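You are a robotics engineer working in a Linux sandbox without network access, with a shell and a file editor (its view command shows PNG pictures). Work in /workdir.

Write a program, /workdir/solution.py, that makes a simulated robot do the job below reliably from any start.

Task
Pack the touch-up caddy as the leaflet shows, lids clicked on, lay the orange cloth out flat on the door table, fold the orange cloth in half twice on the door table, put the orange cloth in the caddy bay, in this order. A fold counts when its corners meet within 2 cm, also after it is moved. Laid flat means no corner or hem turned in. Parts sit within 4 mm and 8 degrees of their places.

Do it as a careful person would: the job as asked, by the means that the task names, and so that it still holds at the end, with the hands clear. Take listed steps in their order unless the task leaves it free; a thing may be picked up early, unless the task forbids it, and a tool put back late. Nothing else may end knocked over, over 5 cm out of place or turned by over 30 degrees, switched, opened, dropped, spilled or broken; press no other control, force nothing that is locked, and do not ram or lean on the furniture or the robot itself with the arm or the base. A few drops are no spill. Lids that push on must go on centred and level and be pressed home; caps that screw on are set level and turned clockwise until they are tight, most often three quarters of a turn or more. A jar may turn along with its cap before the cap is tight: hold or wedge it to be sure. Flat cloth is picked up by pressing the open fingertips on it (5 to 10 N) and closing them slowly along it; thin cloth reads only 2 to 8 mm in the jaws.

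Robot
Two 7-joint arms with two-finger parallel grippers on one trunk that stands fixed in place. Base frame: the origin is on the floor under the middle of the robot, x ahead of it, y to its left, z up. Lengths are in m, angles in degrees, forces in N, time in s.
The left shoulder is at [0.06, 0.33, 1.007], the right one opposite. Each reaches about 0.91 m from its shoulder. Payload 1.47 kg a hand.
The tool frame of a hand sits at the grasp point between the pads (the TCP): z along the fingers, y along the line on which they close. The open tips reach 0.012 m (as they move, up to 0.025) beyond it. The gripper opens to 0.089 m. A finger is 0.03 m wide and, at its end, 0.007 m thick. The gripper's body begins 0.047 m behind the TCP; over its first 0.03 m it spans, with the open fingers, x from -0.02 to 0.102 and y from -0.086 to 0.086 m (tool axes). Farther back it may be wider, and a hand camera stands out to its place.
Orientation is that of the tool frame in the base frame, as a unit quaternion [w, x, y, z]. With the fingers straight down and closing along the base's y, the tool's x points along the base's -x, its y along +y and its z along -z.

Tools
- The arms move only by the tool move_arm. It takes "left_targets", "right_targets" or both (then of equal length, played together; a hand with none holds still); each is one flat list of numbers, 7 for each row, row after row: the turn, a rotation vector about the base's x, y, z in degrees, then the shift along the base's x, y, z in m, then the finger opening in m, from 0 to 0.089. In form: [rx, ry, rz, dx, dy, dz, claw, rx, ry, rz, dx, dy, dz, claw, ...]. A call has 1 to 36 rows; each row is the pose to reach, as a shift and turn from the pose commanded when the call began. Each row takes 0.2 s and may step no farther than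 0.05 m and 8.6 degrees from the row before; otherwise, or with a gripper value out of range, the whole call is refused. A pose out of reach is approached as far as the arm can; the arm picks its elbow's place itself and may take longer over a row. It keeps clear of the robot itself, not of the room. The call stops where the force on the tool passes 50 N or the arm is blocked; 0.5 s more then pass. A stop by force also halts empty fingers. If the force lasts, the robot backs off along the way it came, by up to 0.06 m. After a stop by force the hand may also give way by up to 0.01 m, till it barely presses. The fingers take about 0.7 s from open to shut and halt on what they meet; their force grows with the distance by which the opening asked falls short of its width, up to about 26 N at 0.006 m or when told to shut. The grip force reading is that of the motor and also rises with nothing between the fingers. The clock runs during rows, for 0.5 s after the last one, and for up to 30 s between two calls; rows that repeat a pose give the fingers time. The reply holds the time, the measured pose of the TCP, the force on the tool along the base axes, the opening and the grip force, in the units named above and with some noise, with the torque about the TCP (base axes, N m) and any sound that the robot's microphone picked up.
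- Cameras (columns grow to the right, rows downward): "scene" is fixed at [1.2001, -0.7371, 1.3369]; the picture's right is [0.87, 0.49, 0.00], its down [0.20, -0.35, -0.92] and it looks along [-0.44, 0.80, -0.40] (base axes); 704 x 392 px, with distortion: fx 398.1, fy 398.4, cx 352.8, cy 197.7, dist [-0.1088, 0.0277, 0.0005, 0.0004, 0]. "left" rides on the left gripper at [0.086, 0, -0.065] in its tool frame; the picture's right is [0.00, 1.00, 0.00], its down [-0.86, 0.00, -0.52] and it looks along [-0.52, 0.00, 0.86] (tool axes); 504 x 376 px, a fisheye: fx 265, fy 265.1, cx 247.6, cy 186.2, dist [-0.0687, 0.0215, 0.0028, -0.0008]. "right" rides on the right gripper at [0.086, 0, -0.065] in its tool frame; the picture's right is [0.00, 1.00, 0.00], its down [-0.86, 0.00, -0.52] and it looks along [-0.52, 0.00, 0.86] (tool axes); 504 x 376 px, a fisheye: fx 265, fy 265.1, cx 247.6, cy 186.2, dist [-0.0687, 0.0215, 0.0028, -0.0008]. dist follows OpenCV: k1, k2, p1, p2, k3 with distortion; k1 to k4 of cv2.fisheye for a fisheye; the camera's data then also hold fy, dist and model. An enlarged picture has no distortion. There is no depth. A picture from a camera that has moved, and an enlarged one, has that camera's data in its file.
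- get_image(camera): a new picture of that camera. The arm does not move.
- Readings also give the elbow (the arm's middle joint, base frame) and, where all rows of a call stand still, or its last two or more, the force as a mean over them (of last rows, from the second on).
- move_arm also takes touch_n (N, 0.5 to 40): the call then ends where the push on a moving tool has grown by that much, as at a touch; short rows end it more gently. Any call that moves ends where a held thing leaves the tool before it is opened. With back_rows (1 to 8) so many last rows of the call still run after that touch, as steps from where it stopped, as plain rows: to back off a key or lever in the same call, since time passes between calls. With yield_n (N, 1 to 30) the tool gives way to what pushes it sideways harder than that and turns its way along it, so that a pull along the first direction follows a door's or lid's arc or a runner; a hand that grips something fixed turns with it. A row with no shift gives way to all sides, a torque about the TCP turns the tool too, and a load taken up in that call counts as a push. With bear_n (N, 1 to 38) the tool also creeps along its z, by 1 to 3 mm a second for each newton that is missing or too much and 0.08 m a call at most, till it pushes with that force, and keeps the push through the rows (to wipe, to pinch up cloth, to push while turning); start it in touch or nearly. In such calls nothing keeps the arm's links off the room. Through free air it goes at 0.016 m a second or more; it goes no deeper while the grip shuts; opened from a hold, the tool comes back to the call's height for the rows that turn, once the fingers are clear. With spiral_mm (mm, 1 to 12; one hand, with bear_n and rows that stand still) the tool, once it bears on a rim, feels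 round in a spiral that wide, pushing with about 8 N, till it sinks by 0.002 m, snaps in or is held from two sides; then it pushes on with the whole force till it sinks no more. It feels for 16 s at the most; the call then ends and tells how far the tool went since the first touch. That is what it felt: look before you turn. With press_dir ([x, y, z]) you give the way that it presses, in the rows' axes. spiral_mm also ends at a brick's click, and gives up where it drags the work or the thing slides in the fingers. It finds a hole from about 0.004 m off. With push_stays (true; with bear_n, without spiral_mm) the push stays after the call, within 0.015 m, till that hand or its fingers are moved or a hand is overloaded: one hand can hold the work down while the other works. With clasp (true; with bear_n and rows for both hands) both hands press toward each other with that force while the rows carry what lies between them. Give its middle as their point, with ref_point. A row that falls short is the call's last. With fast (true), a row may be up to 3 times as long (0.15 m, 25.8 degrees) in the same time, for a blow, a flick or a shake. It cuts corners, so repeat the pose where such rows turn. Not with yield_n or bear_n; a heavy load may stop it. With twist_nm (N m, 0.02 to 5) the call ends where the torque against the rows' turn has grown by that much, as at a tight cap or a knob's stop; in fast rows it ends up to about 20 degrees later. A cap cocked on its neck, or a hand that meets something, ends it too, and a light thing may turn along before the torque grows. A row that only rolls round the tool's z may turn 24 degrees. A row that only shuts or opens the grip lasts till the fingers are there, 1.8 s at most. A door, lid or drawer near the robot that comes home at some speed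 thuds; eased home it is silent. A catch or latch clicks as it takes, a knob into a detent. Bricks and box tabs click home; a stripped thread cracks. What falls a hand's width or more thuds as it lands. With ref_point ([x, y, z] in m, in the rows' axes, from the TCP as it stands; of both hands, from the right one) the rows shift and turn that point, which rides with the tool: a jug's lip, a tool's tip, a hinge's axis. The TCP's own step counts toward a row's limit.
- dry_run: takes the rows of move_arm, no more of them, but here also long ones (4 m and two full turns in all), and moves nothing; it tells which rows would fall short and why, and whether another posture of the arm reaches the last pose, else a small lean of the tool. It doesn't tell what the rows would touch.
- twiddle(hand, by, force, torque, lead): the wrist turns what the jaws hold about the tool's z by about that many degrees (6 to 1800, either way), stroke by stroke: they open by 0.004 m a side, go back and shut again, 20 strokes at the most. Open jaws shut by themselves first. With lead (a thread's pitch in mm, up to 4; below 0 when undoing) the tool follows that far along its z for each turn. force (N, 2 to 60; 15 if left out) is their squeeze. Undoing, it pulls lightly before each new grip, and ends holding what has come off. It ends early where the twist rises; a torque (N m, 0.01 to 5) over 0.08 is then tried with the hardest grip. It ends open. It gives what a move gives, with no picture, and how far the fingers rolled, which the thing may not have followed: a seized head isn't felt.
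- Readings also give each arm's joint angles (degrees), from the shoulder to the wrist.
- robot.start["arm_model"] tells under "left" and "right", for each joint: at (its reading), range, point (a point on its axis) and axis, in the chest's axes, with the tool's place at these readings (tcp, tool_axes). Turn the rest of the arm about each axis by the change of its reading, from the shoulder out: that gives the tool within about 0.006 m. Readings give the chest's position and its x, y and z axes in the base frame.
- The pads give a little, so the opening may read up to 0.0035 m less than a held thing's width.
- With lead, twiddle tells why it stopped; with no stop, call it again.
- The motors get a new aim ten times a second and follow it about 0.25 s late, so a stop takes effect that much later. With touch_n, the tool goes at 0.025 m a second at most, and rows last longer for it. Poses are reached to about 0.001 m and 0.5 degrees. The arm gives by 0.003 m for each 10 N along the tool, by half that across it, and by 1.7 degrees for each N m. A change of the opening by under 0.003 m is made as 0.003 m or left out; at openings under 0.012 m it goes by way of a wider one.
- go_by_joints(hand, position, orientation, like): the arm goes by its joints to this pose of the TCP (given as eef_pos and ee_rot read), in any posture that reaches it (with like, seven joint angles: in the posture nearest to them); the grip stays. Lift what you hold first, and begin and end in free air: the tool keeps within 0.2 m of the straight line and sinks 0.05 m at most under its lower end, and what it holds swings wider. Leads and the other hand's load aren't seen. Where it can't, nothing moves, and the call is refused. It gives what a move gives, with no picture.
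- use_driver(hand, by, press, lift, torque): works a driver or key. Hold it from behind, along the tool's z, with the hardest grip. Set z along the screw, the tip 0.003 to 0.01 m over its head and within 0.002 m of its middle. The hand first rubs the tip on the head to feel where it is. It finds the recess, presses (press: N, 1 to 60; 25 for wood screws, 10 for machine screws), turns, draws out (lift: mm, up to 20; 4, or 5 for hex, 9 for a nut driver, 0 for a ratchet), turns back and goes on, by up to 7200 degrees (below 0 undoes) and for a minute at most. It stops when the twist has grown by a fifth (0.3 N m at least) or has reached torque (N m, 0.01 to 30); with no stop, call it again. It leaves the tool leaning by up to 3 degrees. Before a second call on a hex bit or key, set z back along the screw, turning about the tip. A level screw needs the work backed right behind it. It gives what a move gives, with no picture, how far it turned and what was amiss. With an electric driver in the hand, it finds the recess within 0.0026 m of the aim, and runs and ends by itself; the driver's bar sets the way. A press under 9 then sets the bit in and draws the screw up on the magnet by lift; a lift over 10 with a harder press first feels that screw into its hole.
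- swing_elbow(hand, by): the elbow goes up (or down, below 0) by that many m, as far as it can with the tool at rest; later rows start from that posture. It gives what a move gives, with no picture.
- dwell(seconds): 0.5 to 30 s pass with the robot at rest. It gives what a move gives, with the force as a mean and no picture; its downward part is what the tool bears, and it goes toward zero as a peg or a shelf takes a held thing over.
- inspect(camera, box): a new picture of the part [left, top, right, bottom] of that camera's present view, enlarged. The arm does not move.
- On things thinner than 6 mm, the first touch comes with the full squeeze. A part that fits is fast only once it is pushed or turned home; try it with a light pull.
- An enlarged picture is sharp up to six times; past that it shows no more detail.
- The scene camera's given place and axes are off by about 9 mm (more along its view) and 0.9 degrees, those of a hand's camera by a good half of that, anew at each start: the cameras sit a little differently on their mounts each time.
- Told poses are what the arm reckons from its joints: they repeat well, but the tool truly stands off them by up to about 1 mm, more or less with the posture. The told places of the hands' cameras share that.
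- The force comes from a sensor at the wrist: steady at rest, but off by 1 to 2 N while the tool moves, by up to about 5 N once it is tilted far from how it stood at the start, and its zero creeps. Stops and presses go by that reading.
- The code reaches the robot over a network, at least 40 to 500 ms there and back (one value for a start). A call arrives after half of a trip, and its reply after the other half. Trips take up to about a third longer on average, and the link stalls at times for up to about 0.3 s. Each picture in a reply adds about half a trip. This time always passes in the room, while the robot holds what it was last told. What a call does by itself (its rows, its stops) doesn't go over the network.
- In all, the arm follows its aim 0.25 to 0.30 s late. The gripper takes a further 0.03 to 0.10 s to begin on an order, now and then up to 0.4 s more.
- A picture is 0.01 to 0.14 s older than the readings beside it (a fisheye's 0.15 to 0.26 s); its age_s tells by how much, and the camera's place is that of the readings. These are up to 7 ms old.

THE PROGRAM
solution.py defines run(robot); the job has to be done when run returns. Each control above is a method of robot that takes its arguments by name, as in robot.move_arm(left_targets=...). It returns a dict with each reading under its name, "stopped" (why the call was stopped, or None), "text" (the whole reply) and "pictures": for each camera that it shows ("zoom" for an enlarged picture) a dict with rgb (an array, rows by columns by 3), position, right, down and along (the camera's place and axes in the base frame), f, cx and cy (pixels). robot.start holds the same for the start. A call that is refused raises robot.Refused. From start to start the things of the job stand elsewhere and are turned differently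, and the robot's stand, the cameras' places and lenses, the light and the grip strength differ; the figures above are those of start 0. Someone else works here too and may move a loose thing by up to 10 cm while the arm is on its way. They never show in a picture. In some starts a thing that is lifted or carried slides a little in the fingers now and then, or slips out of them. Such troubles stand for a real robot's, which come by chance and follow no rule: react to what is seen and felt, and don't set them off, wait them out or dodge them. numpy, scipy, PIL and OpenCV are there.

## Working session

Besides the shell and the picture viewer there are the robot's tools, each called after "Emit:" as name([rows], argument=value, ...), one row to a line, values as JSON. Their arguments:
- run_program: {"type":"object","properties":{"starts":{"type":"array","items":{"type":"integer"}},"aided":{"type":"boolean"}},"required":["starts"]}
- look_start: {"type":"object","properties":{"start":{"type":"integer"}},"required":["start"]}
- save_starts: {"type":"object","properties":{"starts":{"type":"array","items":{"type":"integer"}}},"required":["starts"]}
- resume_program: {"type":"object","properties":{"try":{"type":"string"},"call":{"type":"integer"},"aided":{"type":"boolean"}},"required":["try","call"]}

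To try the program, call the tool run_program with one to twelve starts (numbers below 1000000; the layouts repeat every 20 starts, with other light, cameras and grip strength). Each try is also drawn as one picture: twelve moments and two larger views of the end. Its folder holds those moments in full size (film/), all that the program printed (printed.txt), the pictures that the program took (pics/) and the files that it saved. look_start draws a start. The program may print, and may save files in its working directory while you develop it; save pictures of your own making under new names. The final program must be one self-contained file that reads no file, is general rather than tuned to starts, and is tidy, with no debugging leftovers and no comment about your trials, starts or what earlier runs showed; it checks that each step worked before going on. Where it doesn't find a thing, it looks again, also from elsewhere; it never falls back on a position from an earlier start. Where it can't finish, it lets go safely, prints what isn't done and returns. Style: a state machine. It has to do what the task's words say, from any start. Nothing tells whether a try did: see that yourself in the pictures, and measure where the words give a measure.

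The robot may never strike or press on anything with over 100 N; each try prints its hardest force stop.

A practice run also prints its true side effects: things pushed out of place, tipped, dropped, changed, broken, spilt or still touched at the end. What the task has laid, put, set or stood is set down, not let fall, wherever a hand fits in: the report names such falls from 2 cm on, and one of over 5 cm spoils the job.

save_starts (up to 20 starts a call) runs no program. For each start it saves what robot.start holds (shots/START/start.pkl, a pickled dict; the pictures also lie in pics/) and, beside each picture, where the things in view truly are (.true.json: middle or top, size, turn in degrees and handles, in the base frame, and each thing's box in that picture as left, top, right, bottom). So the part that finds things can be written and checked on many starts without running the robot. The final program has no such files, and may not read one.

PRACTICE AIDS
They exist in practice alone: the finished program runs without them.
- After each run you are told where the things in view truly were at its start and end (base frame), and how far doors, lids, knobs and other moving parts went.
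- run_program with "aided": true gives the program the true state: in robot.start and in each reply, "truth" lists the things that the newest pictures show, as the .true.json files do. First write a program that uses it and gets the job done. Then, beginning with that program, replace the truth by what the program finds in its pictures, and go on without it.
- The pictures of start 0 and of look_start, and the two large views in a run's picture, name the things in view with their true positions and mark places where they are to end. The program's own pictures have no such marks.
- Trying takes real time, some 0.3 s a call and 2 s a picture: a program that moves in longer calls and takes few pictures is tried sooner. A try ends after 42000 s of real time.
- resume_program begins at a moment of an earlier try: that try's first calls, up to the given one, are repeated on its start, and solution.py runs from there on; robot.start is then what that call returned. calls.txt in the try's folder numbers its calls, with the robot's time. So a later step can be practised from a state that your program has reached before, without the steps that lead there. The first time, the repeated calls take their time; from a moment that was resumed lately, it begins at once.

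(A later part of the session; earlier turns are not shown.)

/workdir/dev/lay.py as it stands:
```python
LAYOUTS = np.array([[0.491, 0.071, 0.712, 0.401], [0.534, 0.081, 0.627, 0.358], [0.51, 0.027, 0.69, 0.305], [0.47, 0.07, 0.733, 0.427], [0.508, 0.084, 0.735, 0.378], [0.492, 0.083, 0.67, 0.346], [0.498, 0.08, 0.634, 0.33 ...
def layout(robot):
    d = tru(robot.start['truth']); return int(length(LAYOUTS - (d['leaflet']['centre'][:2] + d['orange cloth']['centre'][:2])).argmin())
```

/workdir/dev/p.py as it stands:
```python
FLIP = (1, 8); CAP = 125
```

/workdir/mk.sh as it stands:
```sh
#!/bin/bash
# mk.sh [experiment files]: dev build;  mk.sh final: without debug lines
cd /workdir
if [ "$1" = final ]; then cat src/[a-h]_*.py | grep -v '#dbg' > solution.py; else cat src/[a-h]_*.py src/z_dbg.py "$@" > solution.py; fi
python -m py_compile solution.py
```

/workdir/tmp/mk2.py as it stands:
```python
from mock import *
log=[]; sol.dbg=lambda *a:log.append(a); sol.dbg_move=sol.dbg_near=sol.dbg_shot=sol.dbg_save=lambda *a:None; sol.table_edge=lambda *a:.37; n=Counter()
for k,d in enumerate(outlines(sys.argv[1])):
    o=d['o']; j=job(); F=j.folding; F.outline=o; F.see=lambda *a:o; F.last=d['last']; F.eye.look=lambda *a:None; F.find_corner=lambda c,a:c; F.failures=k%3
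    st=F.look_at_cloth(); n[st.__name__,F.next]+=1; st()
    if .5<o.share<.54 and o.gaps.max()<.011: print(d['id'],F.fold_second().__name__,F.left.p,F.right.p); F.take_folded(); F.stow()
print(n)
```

```bash
cd /workdir; cat src/g_fold.py src/h_job.py
```

```text
class Standing:
    """The states that slide the leaflet's stand out of the way and back."""

    PARKED = 0.925

    def __init__(self, job):
        self.job, self.rig, self.eye = job, job.rig, job.eye
        self.pose = self.home = self.goal = self.then = None
        self.slides = 0

    def find(self):
        """Looks for the stand where it should be, then from other places."""
        expected = self.pose if self.pose is not None else np.array([0.5, self.job.rack[1] - 0.58])
        models = [(BOARD[[3, 0, 1, 2]], 0.62, 0.58), (PLATE, 0.52, 0.84)]
        for aside, (corners, camera_x, x) in product((0, 0.15, -0.15), models[::1 if expected[0] < 0.72 else -1]):
            y = expected[1] + aside
            self.rig.go(self.rig.left, (*self.eye.pose([camera_x, y + 0.04, 1.38], 0, 25), WIDE), still=1)
            view = self.eye.look((0.65, y), (0.35, 0.42), TABLE + 0.1)
            pose = spot_stand(view, self.job.wood, corners, (x, y), (0.2, 0.2))
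            dbg_stand(self, pose)  #dbg
            if pose is not None:
                self.pose = pose
                return
        raise Trouble('the leaflet was not found')

    def note_place(self):
        self.find()
        self.home = self.pose
        return self.job.folding.find_heap

    def park(self):
        self.goal, self.then, self.slides = np.array([self.PARKED, self.home[1] + 0.015, 0]), self.job.folding.look_at_cloth, 0
        return self.check

    def bring_back(self):
        self.goal, self.then, self.slides = self.home, self.job.withdraw, 0
        return self.check

    def check(self):
        self.find()
        if length(self.pose[:2] - self.goal[:2]) < 0.02 and abs(self.pose[2] - self.goal[2]) < 6:
            return self.then
        self.slides += 1
        if self.slides > 4:
            raise Trouble('the leaflet cannot be slid')
        return self.slide

    def slide(self):
        """The right hand takes the stand by its gusset from behind and slides it along the table."""
        rig, arm = self.rig, self.rig.right
        blocked = rig.go(arm, (*gusset_hold(self.pose, 0.13), 0.06), gusset_hold(self.pose, 0.04), gusset_hold(self.pose), still=1)
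        if not blocked:
            rig.go(arm, (None, None, 0), still=1)
            dbg('gusset', arm.width)  #dbg
            if 0.001 < arm.width < 0.007:
                way = self.goal - self.pose
                aside = np.array([0, max(self.pose[1], self.goal[1]), 0])
                between = [(self.pose + share * way) * (1, 0, 1) + aside for share in (0.08, 0.92)]
                if not rig.go(arm, *map(gusset_hold, [*between, self.goal]), step=0.035):
                    self.pose = self.goal
        rig.go(arm, (None, None, 0.05), (None, None), (arm.p - 0.11 * arm.R[:, 2], None))
        if arm.p[0] > 0.6:
            rest = self.job.folding.rest(arm)
            rig.go(arm, (rest[0] + (0.13, 0.1, -0.02), rest[1]))
            rig.swing(arm, *rest, self.job.RIGHT_POSTURE)
        return self.check

    def is_clear_of(self, outline):
        """Whether the stand can slide away without running into the cloth."""
        return outline.rim[:, 1].min() > placed(self.home, STAND_HALF * (1, 1))[1] + 0.01


class Folding:
    """The states that lay the cloth out, fold it and put it into the bay."""

    MOST_LAYS = 36
    CREASE_Y = 0.075   # where both arms reach the ends of a crease that runs along x

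    def __init__(self, job):
        self.job, self.rig, self.eye = job, job.rig, job.eye
        self.left, self.right = job.rig.arms
        self.outline = self.pinches = self.next = None   # the cloth as last seen; the pinches and the kind of the next lay
        self.last, self.let_go_at = None, np.zeros((0, 2))   # the last kind of lay, and where it ended
        self.lays = self.square_lays = self.failures = 0
        self.missed = []   # pinches that took nothing
        self.folds = 0
        self.flat = self.stowed = False
        self.chance = np.random.default_rng(0)

    @property
    def y(self):
        """The middle of the room that the stand has left."""
        return self.job.standing.home[1] + 0.035

    def rest(self, arm):
        return np.array([0.42, self.y + (0.3 if arm is self.left else -0.4), 1.17]), tool(0, 30)

    # ---- looking

    def see(self, ys, z=TABLE):
        """The cloth's outline, from the first of these places along the table that shows all of it."""
        for y in ys:
            plans = {self.left: [(*self.eye.pose([0.52, y, 1.36], 0, 26), WIDE)]}
            if self.job.standing.pose[0] > 0.8:
                plans[self.right] = [(*self.rest(self.right), WIDE)]
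            self.rig.move(plans, still=1)
            for arm in plans:
                self.rig.raise_elbow(arm)
            plan = Map(self.eye.look((0.65, y), 0.34), (0.65, y), 0.34, z, 0.003)
            mask = cloth_mask(plan, self.job.wood)
            if mask.sum() * plan.cell ** 2 > 0.005 and not mask[:, :4].any() and not mask[:, -4:].any():
                low, high = plan.grid[mask > 0].min(0), plan.grid[mask > 0].max(0)
                middle, half = (low + high) / 2, (high - low) / 2 + 0.025
                plan = Map(self.eye.look(middle, half), middle, half, z)
                self.outline = Outline(plan, cloth_mask(plan, self.job.wood))
                dbg_cloth(self)  #dbg
                return self.outline
        raise Trouble('the cloth was not found')

    def see_in_room(self):
        return self.see(self.y + np.array([0, 0.2, 0.45, -0.12]))

    # ---- pinching and letting go

    def plan(self, arm, xy, yaws, opening, inward=(0, 0)):
        """A pinch, or None; there is none on the rack, nor past the stand's end, where other things lie."""
        floor, standing = ground(self.job.rack, xy), self.job.standing
        if floor >= RACK_TOP or xy[1] < standing.home[1] - STAND_HALF[1] + 0.015:
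            return None
        return plan_pinch(arm, xy, floor, yaws, opening, inward, np.vstack([self.job.packing.obstacles(), stand_cloud(standing.pose)]))

    def misses(self, pinch):
        return sum(length(pinch.xy - old.xy) < 0.02 and 1 + (abs(wrap(pinch.yaw - old.yaw, 180)) < 25) for old in self.missed)

    def approach(self, pinches, claw):
        def way(pinch):
            p, R, _ = pinch.pose(0.03, claw)
            return [(p - 0.07 * R[:, 2], R, claw), (p, R, claw)]

        stopped = self.rig.move({pinch.arm: way(pinch) for pinch in pinches})
        if stopped:
            self.raise_hands(pinch.arm for pinch in pinches)
        return not stopped

    def pinch(self, pinches):
        """Presses the open fingertips on the cloth, closes them along it and lifts a little. Lets go again unless every hand holds."""
        opening = pinches[0].opening
        if not self.approach(pinches, opening):
            return False
        closing = [(-0.0035, claw) for claw in np.linspace(opening, 0, int(opening / 0.0052) + 1)]
        steps = [*[(height, opening) for height in (0.02, 0.011, 0.004, -0.0035)], *closing, (-0.0035, 0), (0.004, 0), (0.004, 0), (0.014, 0), (0.03, 0)]
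        stopped = self.rig.move({pinch.arm: [pinch.pose(*step) for step in steps] for pinch in pinches})
        dbg('pinch', stopped, [(np.round(p.xy, 3).tolist(), round(p.yaw), int(p.tilt), p.arm.width) for p in pinches])  #dbg
        if stopped or min(pinch.arm.width for pinch in pinches) < HOLDING:
            self.unpinch(pinches)
            return False
        return True

    def unpinch(self, pinches):
        """A pinch played backwards: the pressing fingertips draw the gathered cloth flat again."""
        claws = np.arange(0.006, pinches[0].opening + 0.009, 0.007)
        steps = [(0.006, 0), (-0.0012, 0), *[(-0.0012, claw) for claw in claws], (-0.0012, claws[-1]), (0.02, claws[-1])]
        self.rig.move({pinch.arm: [pinch.pose(*step) for step in steps] for pinch in pinches}, step=0.03)
        self.raise_hands(pinch.arm for pinch in pinches)

    def raise_hands(self, arms):
        self.rig.move({arm: [(at(arm.p, max(arm.p[2], TABLE + 0.13)), None)] for arm in arms})

    def release_at(self, arm, xy, yaw, inward, least_tilt=0):
        tilt = max(arm.least_tilt(xy - 0.03 * inward, TABLE, yaw), arm.least_tilt(xy, TABLE, yaw), least_tilt)
        return Pinch(arm, xy - PINCH / 2 * inward, TABLE, yaw, tilt if tilt < 32 else 0, PINCH, inward)

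    # ---- laying the cloth out

    def count_lay(self):
        self.lays += 1
        if self.lays > self.MOST_LAYS:
            raise Trouble('the cloth could not be laid out and folded neatly')

    def tip_pinches(self):
        """(doubt, tip, pinch) for the ways in which the left hand can take a tip. Those far from where the cloth was last held are likely to be corners.

        After a lay that gained nothing the pinch is set farther in, where it takes the top layer alone."""
        outline = self.outline
        origin = self.let_go_at.mean(0) if len(self.let_go_at) else outline.middle
        for tip, turn in product(outline.tips, (0, 45, -45, 90)):
            for inset in (0.036, 0.05, 0.065, 0.085)[2 * (self.failures % 2):]:
                pinch = self.plan(self.left, tip.xy + inset * tip.inward, wrap(around(heading(tip.inward) + 90 + turn, 15), 180), PINCH, tip.inward * (turn != 90))
                if pinch and outline.depth(pinch.xy) > 0.006:
                    yield tip.doubt + 800 * inset - 300 * length(tip.xy - origin) + abs(turn) / 8 + pinch.tilt / 2 + 12 * self.misses(pinch), tip, pinch
                    break

    def lay_from_one_hand(self, courses, turn_over=False):
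        """Lets the cloth hang from a tip and draws it out along the one of the courses (start, end) that suits the wrist."""
        rig, arm = self.rig, self.left
        choices = list(self.tip_pinches())
        if not choices:
            raise Trouble('no part of the cloth is within reach')
        _, tip, pinch = min(choices, key=lambda choice: choice[0] + 6 * self.failures * self.chance.normal())
        if not self.pinch([pinch]):
            self.missed.append(pinch)
            return
        trailing = pinch.yaw - heading(tip.inward) + 180 * turn_over
        yaw, start, end = min(((wrap(trailing + heading(start - end)), start, end) for start, end in courses), key=lambda course: abs(course[0]))
        yaw, way, first = np.clip(yaw, -120, 120), unit(end - start), arm.p[:2]
        dbg('one hand', tip.xy, round(tip.angle), round(tip.doubt), yaw)  #dbg
        hang = [(first, 0.15, pinch.yaw), ((first + start) / 2, 0.46, (pinch.yaw + yaw) / 2), (start, 0.46, yaw)]
        lay = [(start, 0.4), (end - 0.07 * way, 0.035), (end, 0.008)]
        stopped = rig.go(arm, *[carrying(*goal) for goal in hang], still=2)
        stopped = stopped or rig.go(arm, *[carrying(xy, height, yaw) for xy, height in lay], step=0.04)
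        if stopped:
            rig.go(arm, (at(arm.p, max(arm.p[2], TABLE + 0.2)), None, PINCH))
        else:
            self.unpinch([self.release_at(arm, end, yaw, -way)])
        self.last, self.let_go_at, self.missed = 'one hand', end[None], []

    def find_heap(self):
        """Takes the cloth out of the stand's way, into the lane between the stand and the caddy."""
        lane = (self.job.standing.home[1] + STAND_HALF[1] + self.job.rack[1] - BAY_HALF[1]) / 2 + 0.01
        outline = self.see(lane + np.array([-0.05, 0.2, -0.3]))
        if self.job.standing.is_clear_of(outline):
            return self.job.standing.park
        self.count_lay()
        self.lay_from_one_hand([(np.array([0.42, lane]), np.array([0.83, lane]))])
        return self.find_heap

    def lay_anew(self):
        """A cloth that was spread out before is turned over, which brings corners that are tucked under to the top."""
        ends = np.array([(0.59, self.y + 0.27), (0.59, self.y - 0.19)])
        self.lay_from_one_hand([ends, ends[::-1] + (0, -0.05)], self.last == 'square')
        return self.look_at_cloth

    def look_at_cloth(self):
        """Decides what the cloth needs next in order to lie flat."""
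        before = self.outline.share
        outline = self.see_in_room()
        self.folds, self.flat = 0, outline.is_flat(min(0.001 * self.square_lays, 0.005))
        if self.flat:
            return self.fold_first
        self.count_lay()
        self.failures = self.failures + 1 if abs(outline.share - before) < 0.04 and outline.share < 0.9 else 0
        if self.failures % 6 == 5 or (self.last == 'square' and self.square_lays % 5 == 0):
            return self.lay_anew
        for kind, a, b in self.holds():
            if (a - b) @ (0.5, 1) < 0:
                a, b = b, a
            yaws = around(heading(a - b) - 90, 45 if kind == 'square' else 75)
            self.pinches = [self.plan(self.left, a, yaws, PINCH, b - a), self.plan(self.right, b, yaws, PINCH, a - b)]
            if all(self.pinches) and length(a - b) > 0.16 and not all(map(self.misses, self.pinches)):
                self.next = kind
                return self.lay_from_both_hands
        return self.lay_anew

    def holds(self):
        """Pairs of spots for the two hands, the most promising first: the ends of a hem where one shows, else those of a diagonal.

        A lay from the far or the right side combs the other two corners; one from the right brings a bad far corner round to be combed."""
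        outline, ends = self.outline, self.outline.ends()

        def at_hem(a, b):
            way = unit(b - a)
            return [a + 0.03 * way + 0.012 * turned(way, 90), b - 0.03 * way + 0.012 * turned(way, 90)]

        if outline.share > 0.7:
            corners = np.where(outline.gaps[:, None] < 0.02, outline.corners, outline.nearest(outline.corners))
            far = max(range(4), key=lambda i: outline.outward(i)[0])
            turn_it = outline.gaps[[far - 1, far]].max() > max(outline.gaps[[far - 3, far - 2]].max(), 0.0075) or self.square_lays % 5 == 3
            flaws = outline.gaps + np.roll(outline.gaps, 1) + abs(outline.sides - SIDE) + np.roll([0, 0.02, 0.02, 0], far)
            for i in (far + np.array([-1, 0, 2] if turn_it else [0, -1, 2])) % 4 if outline.share > 0.93 else flaws.argsort():
                if max(outline.gaps[i - 1], outline.gaps[i]) < 0.05:
                    yield 'square', *at_hem(corners[i - 1], corners[i])
        doubled = self.last == 'diagonal' or (self.last == 'hem' and self.failures % 3 > 0)
        for doubt, *hem in sorted(outline.hems(), key=lambda hem: hem[0]):
            spots, apex = at_hem(*hem), abs(cross(hem - ends[0], ends[1] - ends[0])).argmax()
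            if doubled and (outline.share < 0.51 or self.failures > 1) and self.chance.random() < 0.8:   # the layers' corners lie on each other
                spots[apex] = hem[apex] + self.chance.uniform(0.06, 0.08) * unit(outline.middle - hem[apex])
            if doubt < (7 if doubled else 2.2 * (self.last != 'hem')):
                dbg('hem', length(spots[apex] - hem[apex]))  #dbg
                yield 'hem', *spots
        way = unit(ends[1] - ends[0])
< truncated lines 283-308 >
..., np.array([0, (0.39 - apart) / 2, 0])
        if min(self.left.width, self.right.width) > HOLDING:
            rig.move({self.left: [(self.left.p + spread, None)], self.right: [(self.right.p - spread, None)]}, step=0.02, touch_n=2)
            apart += self.left.p[1] - self.right.p[1] - before - 0.003
        dbg('taut', self.last, toward_robot, round(apart, 3), self.left.width, self.right.width)  #dbg
        self.last = 'diagonal' if apart > 0.3 else self.last
        drop = 0.3 if apart < 0.27 else 0.24
        if toward_robot or min(self.left.width, self.right.width) < HOLDING:
            end = 0.7 - drop
            path = [(0.78, drop + 0.03)] * 3 + [(0.768, drop), (end + 0.08, 0.025), (end, 0.008)]
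        else:
            end = 0.42 + drop
            path = [(OFF_TABLE, drop + 0.03)] * 3 + [(OFF_TABLE, drop - 0.1), (0.41, drop - 0.1), (end - 0.06, 0.025), (end, 0.008)]
        pairs = [self.pair(np.array([x, self.y]), 90, apart, height, lean=lean) for x, height in path]
        if self.carry(pairs, step=0.04):
            self.carry([self.pair(np.array([0.6, self.y]), 90, apart, 0.2), pairs[-1]])
        self.let_go_at = (end, self.y) + np.outer((1, -1), (0, apart / 2))
        self.unpinch([self.release_at(arm, xy, 0, np.array([0, side]), 0 if toward_robot else 8) for arm, xy, side in zip(rig.arms, self.let_go_at, (-1, 1))])
        self.square_lays += self.last == 'square'
        return self.look_at_cloth

    # ---- folding

    def fold_first(self):
        """Lifts the cloth by its midline, so that the halves hang together, and draws it out with the crease along x and one end at the table's edge."""
        opening, way = 0.05, along(-90)
        a, b, _ = self.outline.halving()
        line = heading(a - b)
        a, b = a - HALF_FINGER * along(line), b + HALF_FINGER * along(line)
        pinches = [self.plan(arm, xy, [line], opening) for arm, xy in zip(self.rig.arms, (a, b))]
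        if not all(pinches) or not self.pinch(pinches):
            self.count_lay()
            return self.lay_anew if self.chance.random() < 0.3 else self.look_at_cloth
        apart, drop = length(a - b) - 0.001, (SIDE - opening) / 2
        end = np.array([TABLE_NEAR + 0.01 + HALF_FINGER, self.CREASE_Y]) - opening / 2 * way

        def pair(near, angle, height, lean):
            return self.pair(near + apart / 2 * along(angle), angle, apart, height, 0, lean * along(angle + 90))

        start, skew = end - 0.205 * way + (0.006, 0), 12
        self.carry([pair(b + share * (start - b), line + share * (skew - line), drop + 0.028, 15 * share) for share in (0, 1 / 3, 2 / 3, 1)], step=0.025, still=1)
        dbg_shot(self, 'up', start + (0.14, 0))  #dbg
        lay = [(1, drop + 0.017, 15), (0.52, drop, 15), (0.36, drop - 0.018, 18), (0.2, 0.07, 24), (0.08, 0.028, 30), (0, 0.011, 35)]   # a steep touch-down tucks corners under
        self.carry([pair(end + share * (start - end), skew * share ** 2, height, lean) for share, height, lean in lay], step=0.025)
        dbg('folded', self.left.width, self.right.width)  #dbg
        self.leave_crease(self.rig.arms, way)
        self.last, self.let_go_at = None, end[None]
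        return self.check_first_fold

    def leave_crease(self, arms, way):
        """Opens the fingers a little at rest, then draws them off the crease that they hold, which they tip over."""
        leaving = [(0, 0, 0.012)] * 2 + [(0.003, 0.002, 0.018), (0.009, 0.003, 0.018), (0.022, 0.01, 0.018), (0.036, 0.034, 0.018), (0.04, 0.08, 0.018)]
        self.rig.move({arm: [(arm.p + at(ahead * way, rise), None, claw) for ahead, rise, claw in leaving] for arm in arms})

    def check_first_fold(self):
        outline = self.see(self.CREASE_Y + np.array([0.04, 0.25, -0.12]))
        short, long = np.sort(outline.sides).reshape(2, 2)
        if abs(short - SIDE / 2).max() < 0.012 and abs(long - SIDE).max() < 0.016 and outline.gaps.max() < 0.011:
            self.folds = 1
            return self.fold_second
        return self.look_at_cloth

    def take_overhang(self, ends):
        """Takes the cloth's near end by its faces, at one spot for each arm. Gives where the fingertips then are, or None.

        The front finger slides the cloth over the table's edge; the rear one lifts the overhang from below, and the front one closes on it."""
        y = np.mean([end[1] for end in ends.values()])
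        edge = table_edge(self.eye.look((TABLE_NEAR, y), (0.03, 0.19)), y)
        near, far = self.outline.midline(180)
        angle, inside, overhang = heading(far - near), 0.012, BITE - 0.002
        firsts = {arm: end + (overhang + inside) * along(angle) for arm, end in ends.items()}
        dbg('edge', edge, list(ends.values()), angle)  #dbg

        def facing(arm, skew, lean):
            return leaning((lean, 0)) @ tool((90 if arm is self.left else -90) + skew)

        def front(slid, height):
            return {arm: one_finger(xy + (slid * (edge + inside - xy[0]), 0), height, facing(arm, (1 - slid) * angle, 0), SCOOP, along(0)) for arm, xy in firsts.items()}

        def rear(ahead, height, claw):
            return {arm: one_finger((edge + ahead, xy[1]), height, facing(arm, 0, 35), claw, along(180)) for arm, xy in firsts.items()}

        if self.carry([front(0, 0.12), front(0, 0.035)]):
            return None
        slide = [front(0, 0.015), front(0, 0.005), *[front(slid, -0.001) for slid in np.linspace(0, 1, 2 + int(abs(near[0] + overhang - edge) / 0.008))]]
        stopped = self.carry([*slide, front(1, -0.001), front(1, 0.011), rear(-0.004, -0.033, SCOOP)], still=1)
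        dbg_near(self, 'slid')  #dbg
        stopped = stopped or self.carry([rear(-0.004, 0.005, SCOOP), rear(0.003, 0.005, SCOOP)], step=0.008)
        stopped = stopped or self.carry([rear(0.003, 0.005, claw) for claw in np.linspace(SCOOP, 0, 10)], still=3)
        dbg('scoop', stopped, [(arm.width, arm.force) for arm in ends])  #dbg
        dbg_near(self, 'scooped')  #dbg
        if stopped or not all(2 * HOLDING < arm.width < 0.009 for arm in ends):
            self.carry([rear(0.003, 0.008, 0.03), rear(-0.03, 0.008, 0.03), rear(-0.03, 0.1, 0.03)])
            return None
        return np.array([(edge + 0.003, first[1]) for first in firsts.values()])

    def find_corner(self, expected, angle):
        """The cloth's far left corner, seen from the hand that is on its way to it."""
        plan = Map(self.eye.look(expected, 0.05), expected - 0.005, 0.045, TABLE + 0.003)
        points = plan.grid[cloth_mask(plan, self.job.wood) > 0]
        corner = corner_of(points, angle) if len(points) > 300 else expected
        dbg('corner', expected, corner, self.eye.truth and tru(self.eye.truth).get('orange cloth', {}).get('own_corners'))  #dbg
        dbg_save(np.pad(cv2.resize(cv2.circle(plan.rgb[..., ::-1].astype(np.uint8), tuple(plan.cells(corner).round().astype(int).tolist()), 1, (255, 0, 0)), None, fx=4, fy=4), ((35, 35), (70, 70), (0, 0))), 'corner')  #dbg
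        return corner

    def fold_second(self):
        """Takes one end of the cloth by its corners, draws the cloth nearer, and swings that end over on to the other one."""
        near, far = self.outline.midline(180)
        angle, upper = heading(far - near), SIDE / 2 - BITE
        way, across = along(angle), along(angle + 90)
        ends = self.outline.nearest(near + np.outer((1, -1), (SIDE / 4 - HALF_FINGER - 0.002) * across))
        lanes = np.outer((ends - corner_of(self.outline.rim, angle + 90)) @ across, across)   # from the left corner to each hand
        spots = self.take_overhang(dict(zip(self.rig.arms, ends)))
        if spots is None:
            self.count_lay()
            return self.check_first_fold

        def carry(origins, steps, **options):
            self.carry([{arm: carrying(xy + ahead * way, height, yaw + angle, lean * way) for arm, xy, yaw in zip(self.rig.arms, origins, (90, -90))}
                        for ahead, height, lean in steps], **options)

        def swing(rises, **options):   # with some slack, or the crease would roll past the middle
            slacks = np.interp(rises, (5, 22, 60, 90, 105), (0.002, 0.01, 0.014, 0.008, 0))
            steps = [(*((upper - slack) * along(rise) + (0, 0.004)), np.clip(rise - 90, -35, 15)) for rise, slack in zip(rises, slacks)]
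            carry(corner - SIDE / 2 * way + lanes, steps, **options)

        corner = (spots - lanes).mean(0) + (SIDE / 2 + 0.01) * way
        carry(spots, [(-0.025, 0.035, 30)], step=0.02)
        carry(corner - SIDE / 2 * way + lanes, [(-0.55 * upper, 0.92 * upper, 15)], step=0.02, still=2)
        swing((105, 90), step=0.02, still=3)
        corner = self.find_corner(corner, angle)
        swing((75, 60, 45, 32, 22), step=0.018, still=3)
        corner = self.find_corner(corner, angle)
        swing((12, 5), step=0.01, still=1)
        dbg('folded', self.left.width, self.right.width)  #dbg
        dbg_shot(self, 'over', corner - (0, 0.08), 0.13, 0.9)  #dbg
        self.rig.move({arm: [(None, None, 0.02)] for arm in self.rig.arms}, still=2)
        sideways = zip(self.rig.arms, (across, -across))
        self.rig.move({arm: [(arm.p + at(0.035 * side, 0.002), None), (arm.p + at(0.04 * side, 0.06), None)] for arm, side in sideways}, step=0.012)
        return self.check_second_fold

    def check_second_fold(self):
        if self.see(self.CREASE_Y + np.array([0.04, 0.25, -0.12]), TABLE + 0.004).is_quartered():
            self.folds = 2
            return self.find_bay
        return self.look_at_cloth

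    # ---- into the bay

    def follow_caddy(self):
        """Sees by the row of lids whether the caddy has been moved."""
        job = self.job
        for aside in (0, -0.1, 0.1):
            self.rig.go(self.left, (*self.eye.pose(at(job.rack[:2] + (-0.08, aside), 1.3), 0, 26), WIDE), still=1)
            rack = spot_rack(self.eye.look(job.rack, 0.22), job.rack, 0.22, LID.home + LID.height)
            dbg('caddy', rack, job.rack)  #dbg
            if rack is not None:
                job.rack = rack if length(rack[:2] - job.rack[:2]) > 0.012 or abs(rack[2] - job.rack[2]) > 6 else job.rack
                return

    def find_bay(self):
        self.follow_caddy()
        return self.take_folded

    def take_folded(self):
        if self.take_overhang({self.left: self.outline.midline(180)[0]}) is None:
            self.count_lay()
            return self.check_second_fold
        return self.stow

    def stow(self):
        """Hangs the folded cloth from the hand and draws it over the bay's side wall, so that its loose corners trail."""
        rig, arm, rack, drop = self.rig, self.left, self.job.rack, SIDE / 2 - BITE
        way, floor = along(rack[2] + 90), BAY_FLOOR - TABLE
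        end = placed(rack, BAY_MIDDLE) + (drop - SIDE / 4 + 0.002) * way
        start, lifted = end - (drop + 0.11) * way, arm.p[:2] + (drop + 0.02, 0)
        rig.go(arm, carrying(arm.p[:2] + (0.6 * drop, 0), 0.8 * drop, 90, (20, 0)), carrying(lifted, drop + 0.03, 90), step=0.025)
        dbg_shot(self, 'lifted', arm.p)  #dbg
        rig.go(arm, *[carrying(lifted + share * (start - lifted), drop + 0.03, 90 + share * (rack[2] - 90)) for share in (1 / 3, 2 / 3, 1)], step=0.025, still=2)
        dbg_shot(self, 'over', start)  #dbg
        lay = [(drop + 0.1, drop + 0.02, 0), (drop + 0.02, drop - 0.005, 10), (0.04, floor + 0.035, 25), (0, floor + 0.013, 30)]
        rig.go(arm, *[carrying(end - back * way, height, rack[2], -lean * way) for back, height, lean in lay], step=0.02)
        dbg('stowed', arm.width)  #dbg
        dbg_shot(self, 'laid', end, 0.14, 0.9)  #dbg
        self.leave_crease([arm], way)
        return self.check_bay

    def check_bay(self):
        self.follow_caddy()
        rack = self.job.rack
        outline = self.see(rack[1] + np.array([0, -0.3, -0.55]), BAY_FLOOR + 0.004)
        self.stowed = outline.is_quartered() and (abs(own(rack, outline.rim) - BAY_MIDDLE) < BAY_HALF + 0.004).all()
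        return self.job.standing.bring_back if self.stowed else self.look_at_cloth


class Job:
    """What the states share, and the first and last states."""

    LEFT_POSTURE, RIGHT_POSTURE = [-30, 0, 0, 80, 15, 60, -35], [10, -30, 0, 100, 0, 70, 10]

    def __init__(self, robot):
        self.rig = Rig(robot)
        self.eye = Eye(self.rig)
        self.rack = self.wood = None   # pose of the caddy's rack; tints of its bare wood
        self.packing, self.standing, self.folding = Packing(self), Standing(self), Folding(self)

    def get_ready(self):
        """Turns both hands so that their cameras are on the far side."""
        rig, (left, right) = self.rig, self.rig.arms
        rig.move({left: [(at(left.p, 1.25), None)] * 2, right: [([0.3, right.p[1], 1.22], None), ([0.3, -0.2, 1.25], None)]})
        for arm, (p, R), posture in ((right, ([0.33, -0.25, 1.2], tool(0, 30)), self.RIGHT_POSTURE), (left, self.eye.pose([0.55, 0.6, 1.33], 0, 28), self.LEFT_POSTURE)):
            if not any(rig.swing(arm, p + rise * UP, R, posture) for rise in (0, 0.04, 0.08)):
                raise Trouble(f'the {arm.side} hand cannot be turned')
        return self.packing.find_caddy

    def give_up(self):
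        """Lowers whatever the hands hold until it touches, lets go, and puts the stand back unless the cloth is in its way."""
        for arm in self.rig.arms:
            if arm.claw < arm.width and arm.width > HOLDING:
                self.rig.go(arm, (at(arm.p, TABLE + 0.03), None), step=0.02, touch_n=4)
                self.rig.go(arm, (None, None, min(arm.width + 0.02, WIDE)), still=2)
            self.rig.go(arm, (arm.p - 0.08 * arm.R[:, 2], None))
        if self.standing.goal is not None and self.standing.is_clear_of(self.folding.see_in_room()):
            return self.standing.bring_back
        return self.withdraw

    def withdraw(self):
        left = self.rig.left
        self.rig.go(left, (at(left.p, max(left.p[2], 1.2)), None))

    def undone(self):
        standing, folding = self.standing, self.folding
        steps = [(f'packing the {seat.colour} {seat.kind.name}', seat.filled) for seat in self.packing.seats] or [('packing the caddy', False)]
        steps += [('laying the cloth flat', folding.flat), ('folding the cloth twice', folding.folds == 2), ('putting the cloth in the bay', folding.stowed),
                  ('putting the leaflet back', standing.home is None or length(standing.pose[:2] - standing.home[:2]) < 0.04)]
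        return [step for step, done in steps if not done]


def run(robot):
    job = Job(robot)
    state, after_trouble = job.get_ready, [job.give_up, job.withdraw]
    state = dbg_begin(job, state)  #dbg
    while state:
        try:
            dbg_state(job, state)  #dbg
            state = state()
        except (Trouble, robot.Refused) as trouble:
            print('Trouble:', trouble)
            state = after_trouble.pop(0) if after_trouble else None
    undone = job.undone()
    print('Not done: ' + '; '.join(undone) if undone else 'All done.')
```

```bash
cd /workdir; cat tmp/mock.py; ls runs | tail -20; ls runs/034* | head -20
```

```text
import sys,glob,pickle; sys.path.insert(0,'/workdir/tmp')
import sol
from sol import *
class Robot:
    class Refused(Exception): pass
    def __init__(s):
        s.pose={a:[np.array([.42,y,1.17]),tool(0,30),.089] for a,y in (('left',.4),('right',-.3))}; s.start=s.reply(); s.rows=0
    def reply(s):
        r={'stopped':None,'text':'','time_s':0}
        for a,(p,R,w) in s.pose.items():
            x,y,z,q=Rot.from_matrix(R).as_quat(); r.update({a+'_ee_rot':[q,x,y,z],a+'_eef_pos':p,a+'_width':max(w,.003),a+'_contact_force':[0,0,0],a+'_joint angles':[0]*7})
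        return r
    def move_arm(s,left_targets=None,right_targets=None,**o):
        for a,t in (('left',left_targets),('right',right_targets)):
            if t: r=np.array(t).reshape(-1,7)[-1]; p,R,_=s.pose[a]; s.pose[a]=[p+r[3:6],Rot.from_rotvec(r[:3],degrees=True).as_matrix()@R,r[6]]
        s.rows+=len(left_targets or right_targets)//7; return s.reply()
def outlines(pat):
    for f in sorted(glob.glob('/workdir/runs/%s/outlines.pkl'%pat)):
        h=open(f,'rb')
        while True:
            try: d=pickle.load(h)
            except EOFError: break
            plan=Map.__new__(Map); plan.cell=.001; plan.origin=d['origin']; plan.rgb=d['rgb'].astype(np.float32); r,c=np.indices(plan.rgb.shape[:2]); plan.grid=plan.xy(np.dstack([c,r])); plan.seen=cv2.erode((plan.rgb.max(2)>0).astype(np.uint8),np.ones((7,7),np.uint8))>0
            d['id']='%s/%d'%(f.split('/')[-2],d['n']); d['o']=Outline(plan,cloth_mask(plan,d['wood'])); yield d
def job():
    j=Job(Robot()); j.rack=np.array([.655,.68,0.]); j.standing.home=np.array([.49,.075,0]); j.standing.pose=np.array([.925,.09,0]); return j
if __name__=='__main__':
    log=[]; sol.dbg=lambda *a:log.append(a); sol.dbg_move=sol.dbg_near=sol.dbg_shot=sol.dbg_save=lambda *a:None; sol.table_edge=lambda *a:.37; n=Counter()
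    for d in outlines('030_*'):
        o=d['o']; j=job(); F=j.folding; F.outline=o; F.see=lambda *a:o; F.last=d['last']; F.eye.look=lambda *a:None
        st=F.look_at_cloth(); n[st.__name__]+=1; log.clear(); st()
        if st.__name__=='stroke_corners': print(d['id'],[(a[1],round(a[3]*1e3),a[5],a[6]) for a in log])
        if st.__name__=='fold_first': F.take_overhang({F.left:np.array([.4,.15]),F.right:np.array([.4,.03])}); F.take_overhang({F.left:np.array([.4,.1])}); F.stow()
    print(n)
033_start118
033_start119
033_start120
033_start121
033_start124
033_start126
034_start200
034_start201
034_start202
034_start204
034_start206
034_start208
034_start209
034_start210
034_start212
034_start213
034_start215
034_start216
035_start200
036_start200
runs/034_start200:
calls.txt
film
film.png
joints.txt
log.txt
outlines.pkl
pics
printed.txt
see00.png
see01.png
see02.png
see03.png
see04.png
see05.png
see06.png
see07.png
see08.png
see09.png
see10.png
```

```bash
cd /workdir; sed -i 's/F.failures=k%3/F.failures=k%3; F.follow_caddy=lambda:None/' tmp/mk2.py; timeout 550 python tmp/mk2.py '034_start20*' 2>&1 | tail -12 | cut -c1-250; ./mk.sh dev/lay.py dev/x16.py dev/p.py; python -m pyflakes solution.py 2>&1 | head
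```

```text
034_start200/5 check_second_fold [0.527 0.269 0.976] [0.525 0.061 0.978]
034_start200/20 check_second_fold [0.528 0.266 0.976] [0.524 0.059 0.977]
034_start201/14 check_second_fold [0.528 0.267 0.976] [0.524 0.061 0.977]
034_start202/15 check_second_fold [0.528 0.269 0.976] [0.524 0.063 0.977]
034_start204/14 check_second_fold [0.527 0.269 0.976] [0.524 0.063 0.977]
034_start206/8 check_second_fold [0.529 0.268 0.976] [0.523 0.061 0.977]
034_start206/33 check_second_fold [0.528 0.27  0.976] [0.524 0.063 0.977]
034_start209/21 check_second_fold [0.527 0.267 0.976] [0.525 0.06  0.977]
Counter({('lay_anew', None): 99, ('lay_from_both_hands', 'hem'): 34, ('lay_from_both_hands', 'diagonal'): 17, ('lay_from_both_hands', 'square'): 13, ('fold_first', None): 6})
python3.13: No module named pyflakes
```

```bash
cd /workdir; cp -r src src_037; tail -5 solution.py
```

```text
        except Exception:
            dbg('ERROR', traceback.format_exc()[-700:]); errors += 1
            state = None if errors > 3 else P.survey_parts if state.__self__ is P else job.folding.look_at_cloth
    dbg('UNDONE', job.undone(), job.rig.reply['time_s'], round((time.time() - t0) / 60))
FLIP = (1, 8); CAP = 125
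```

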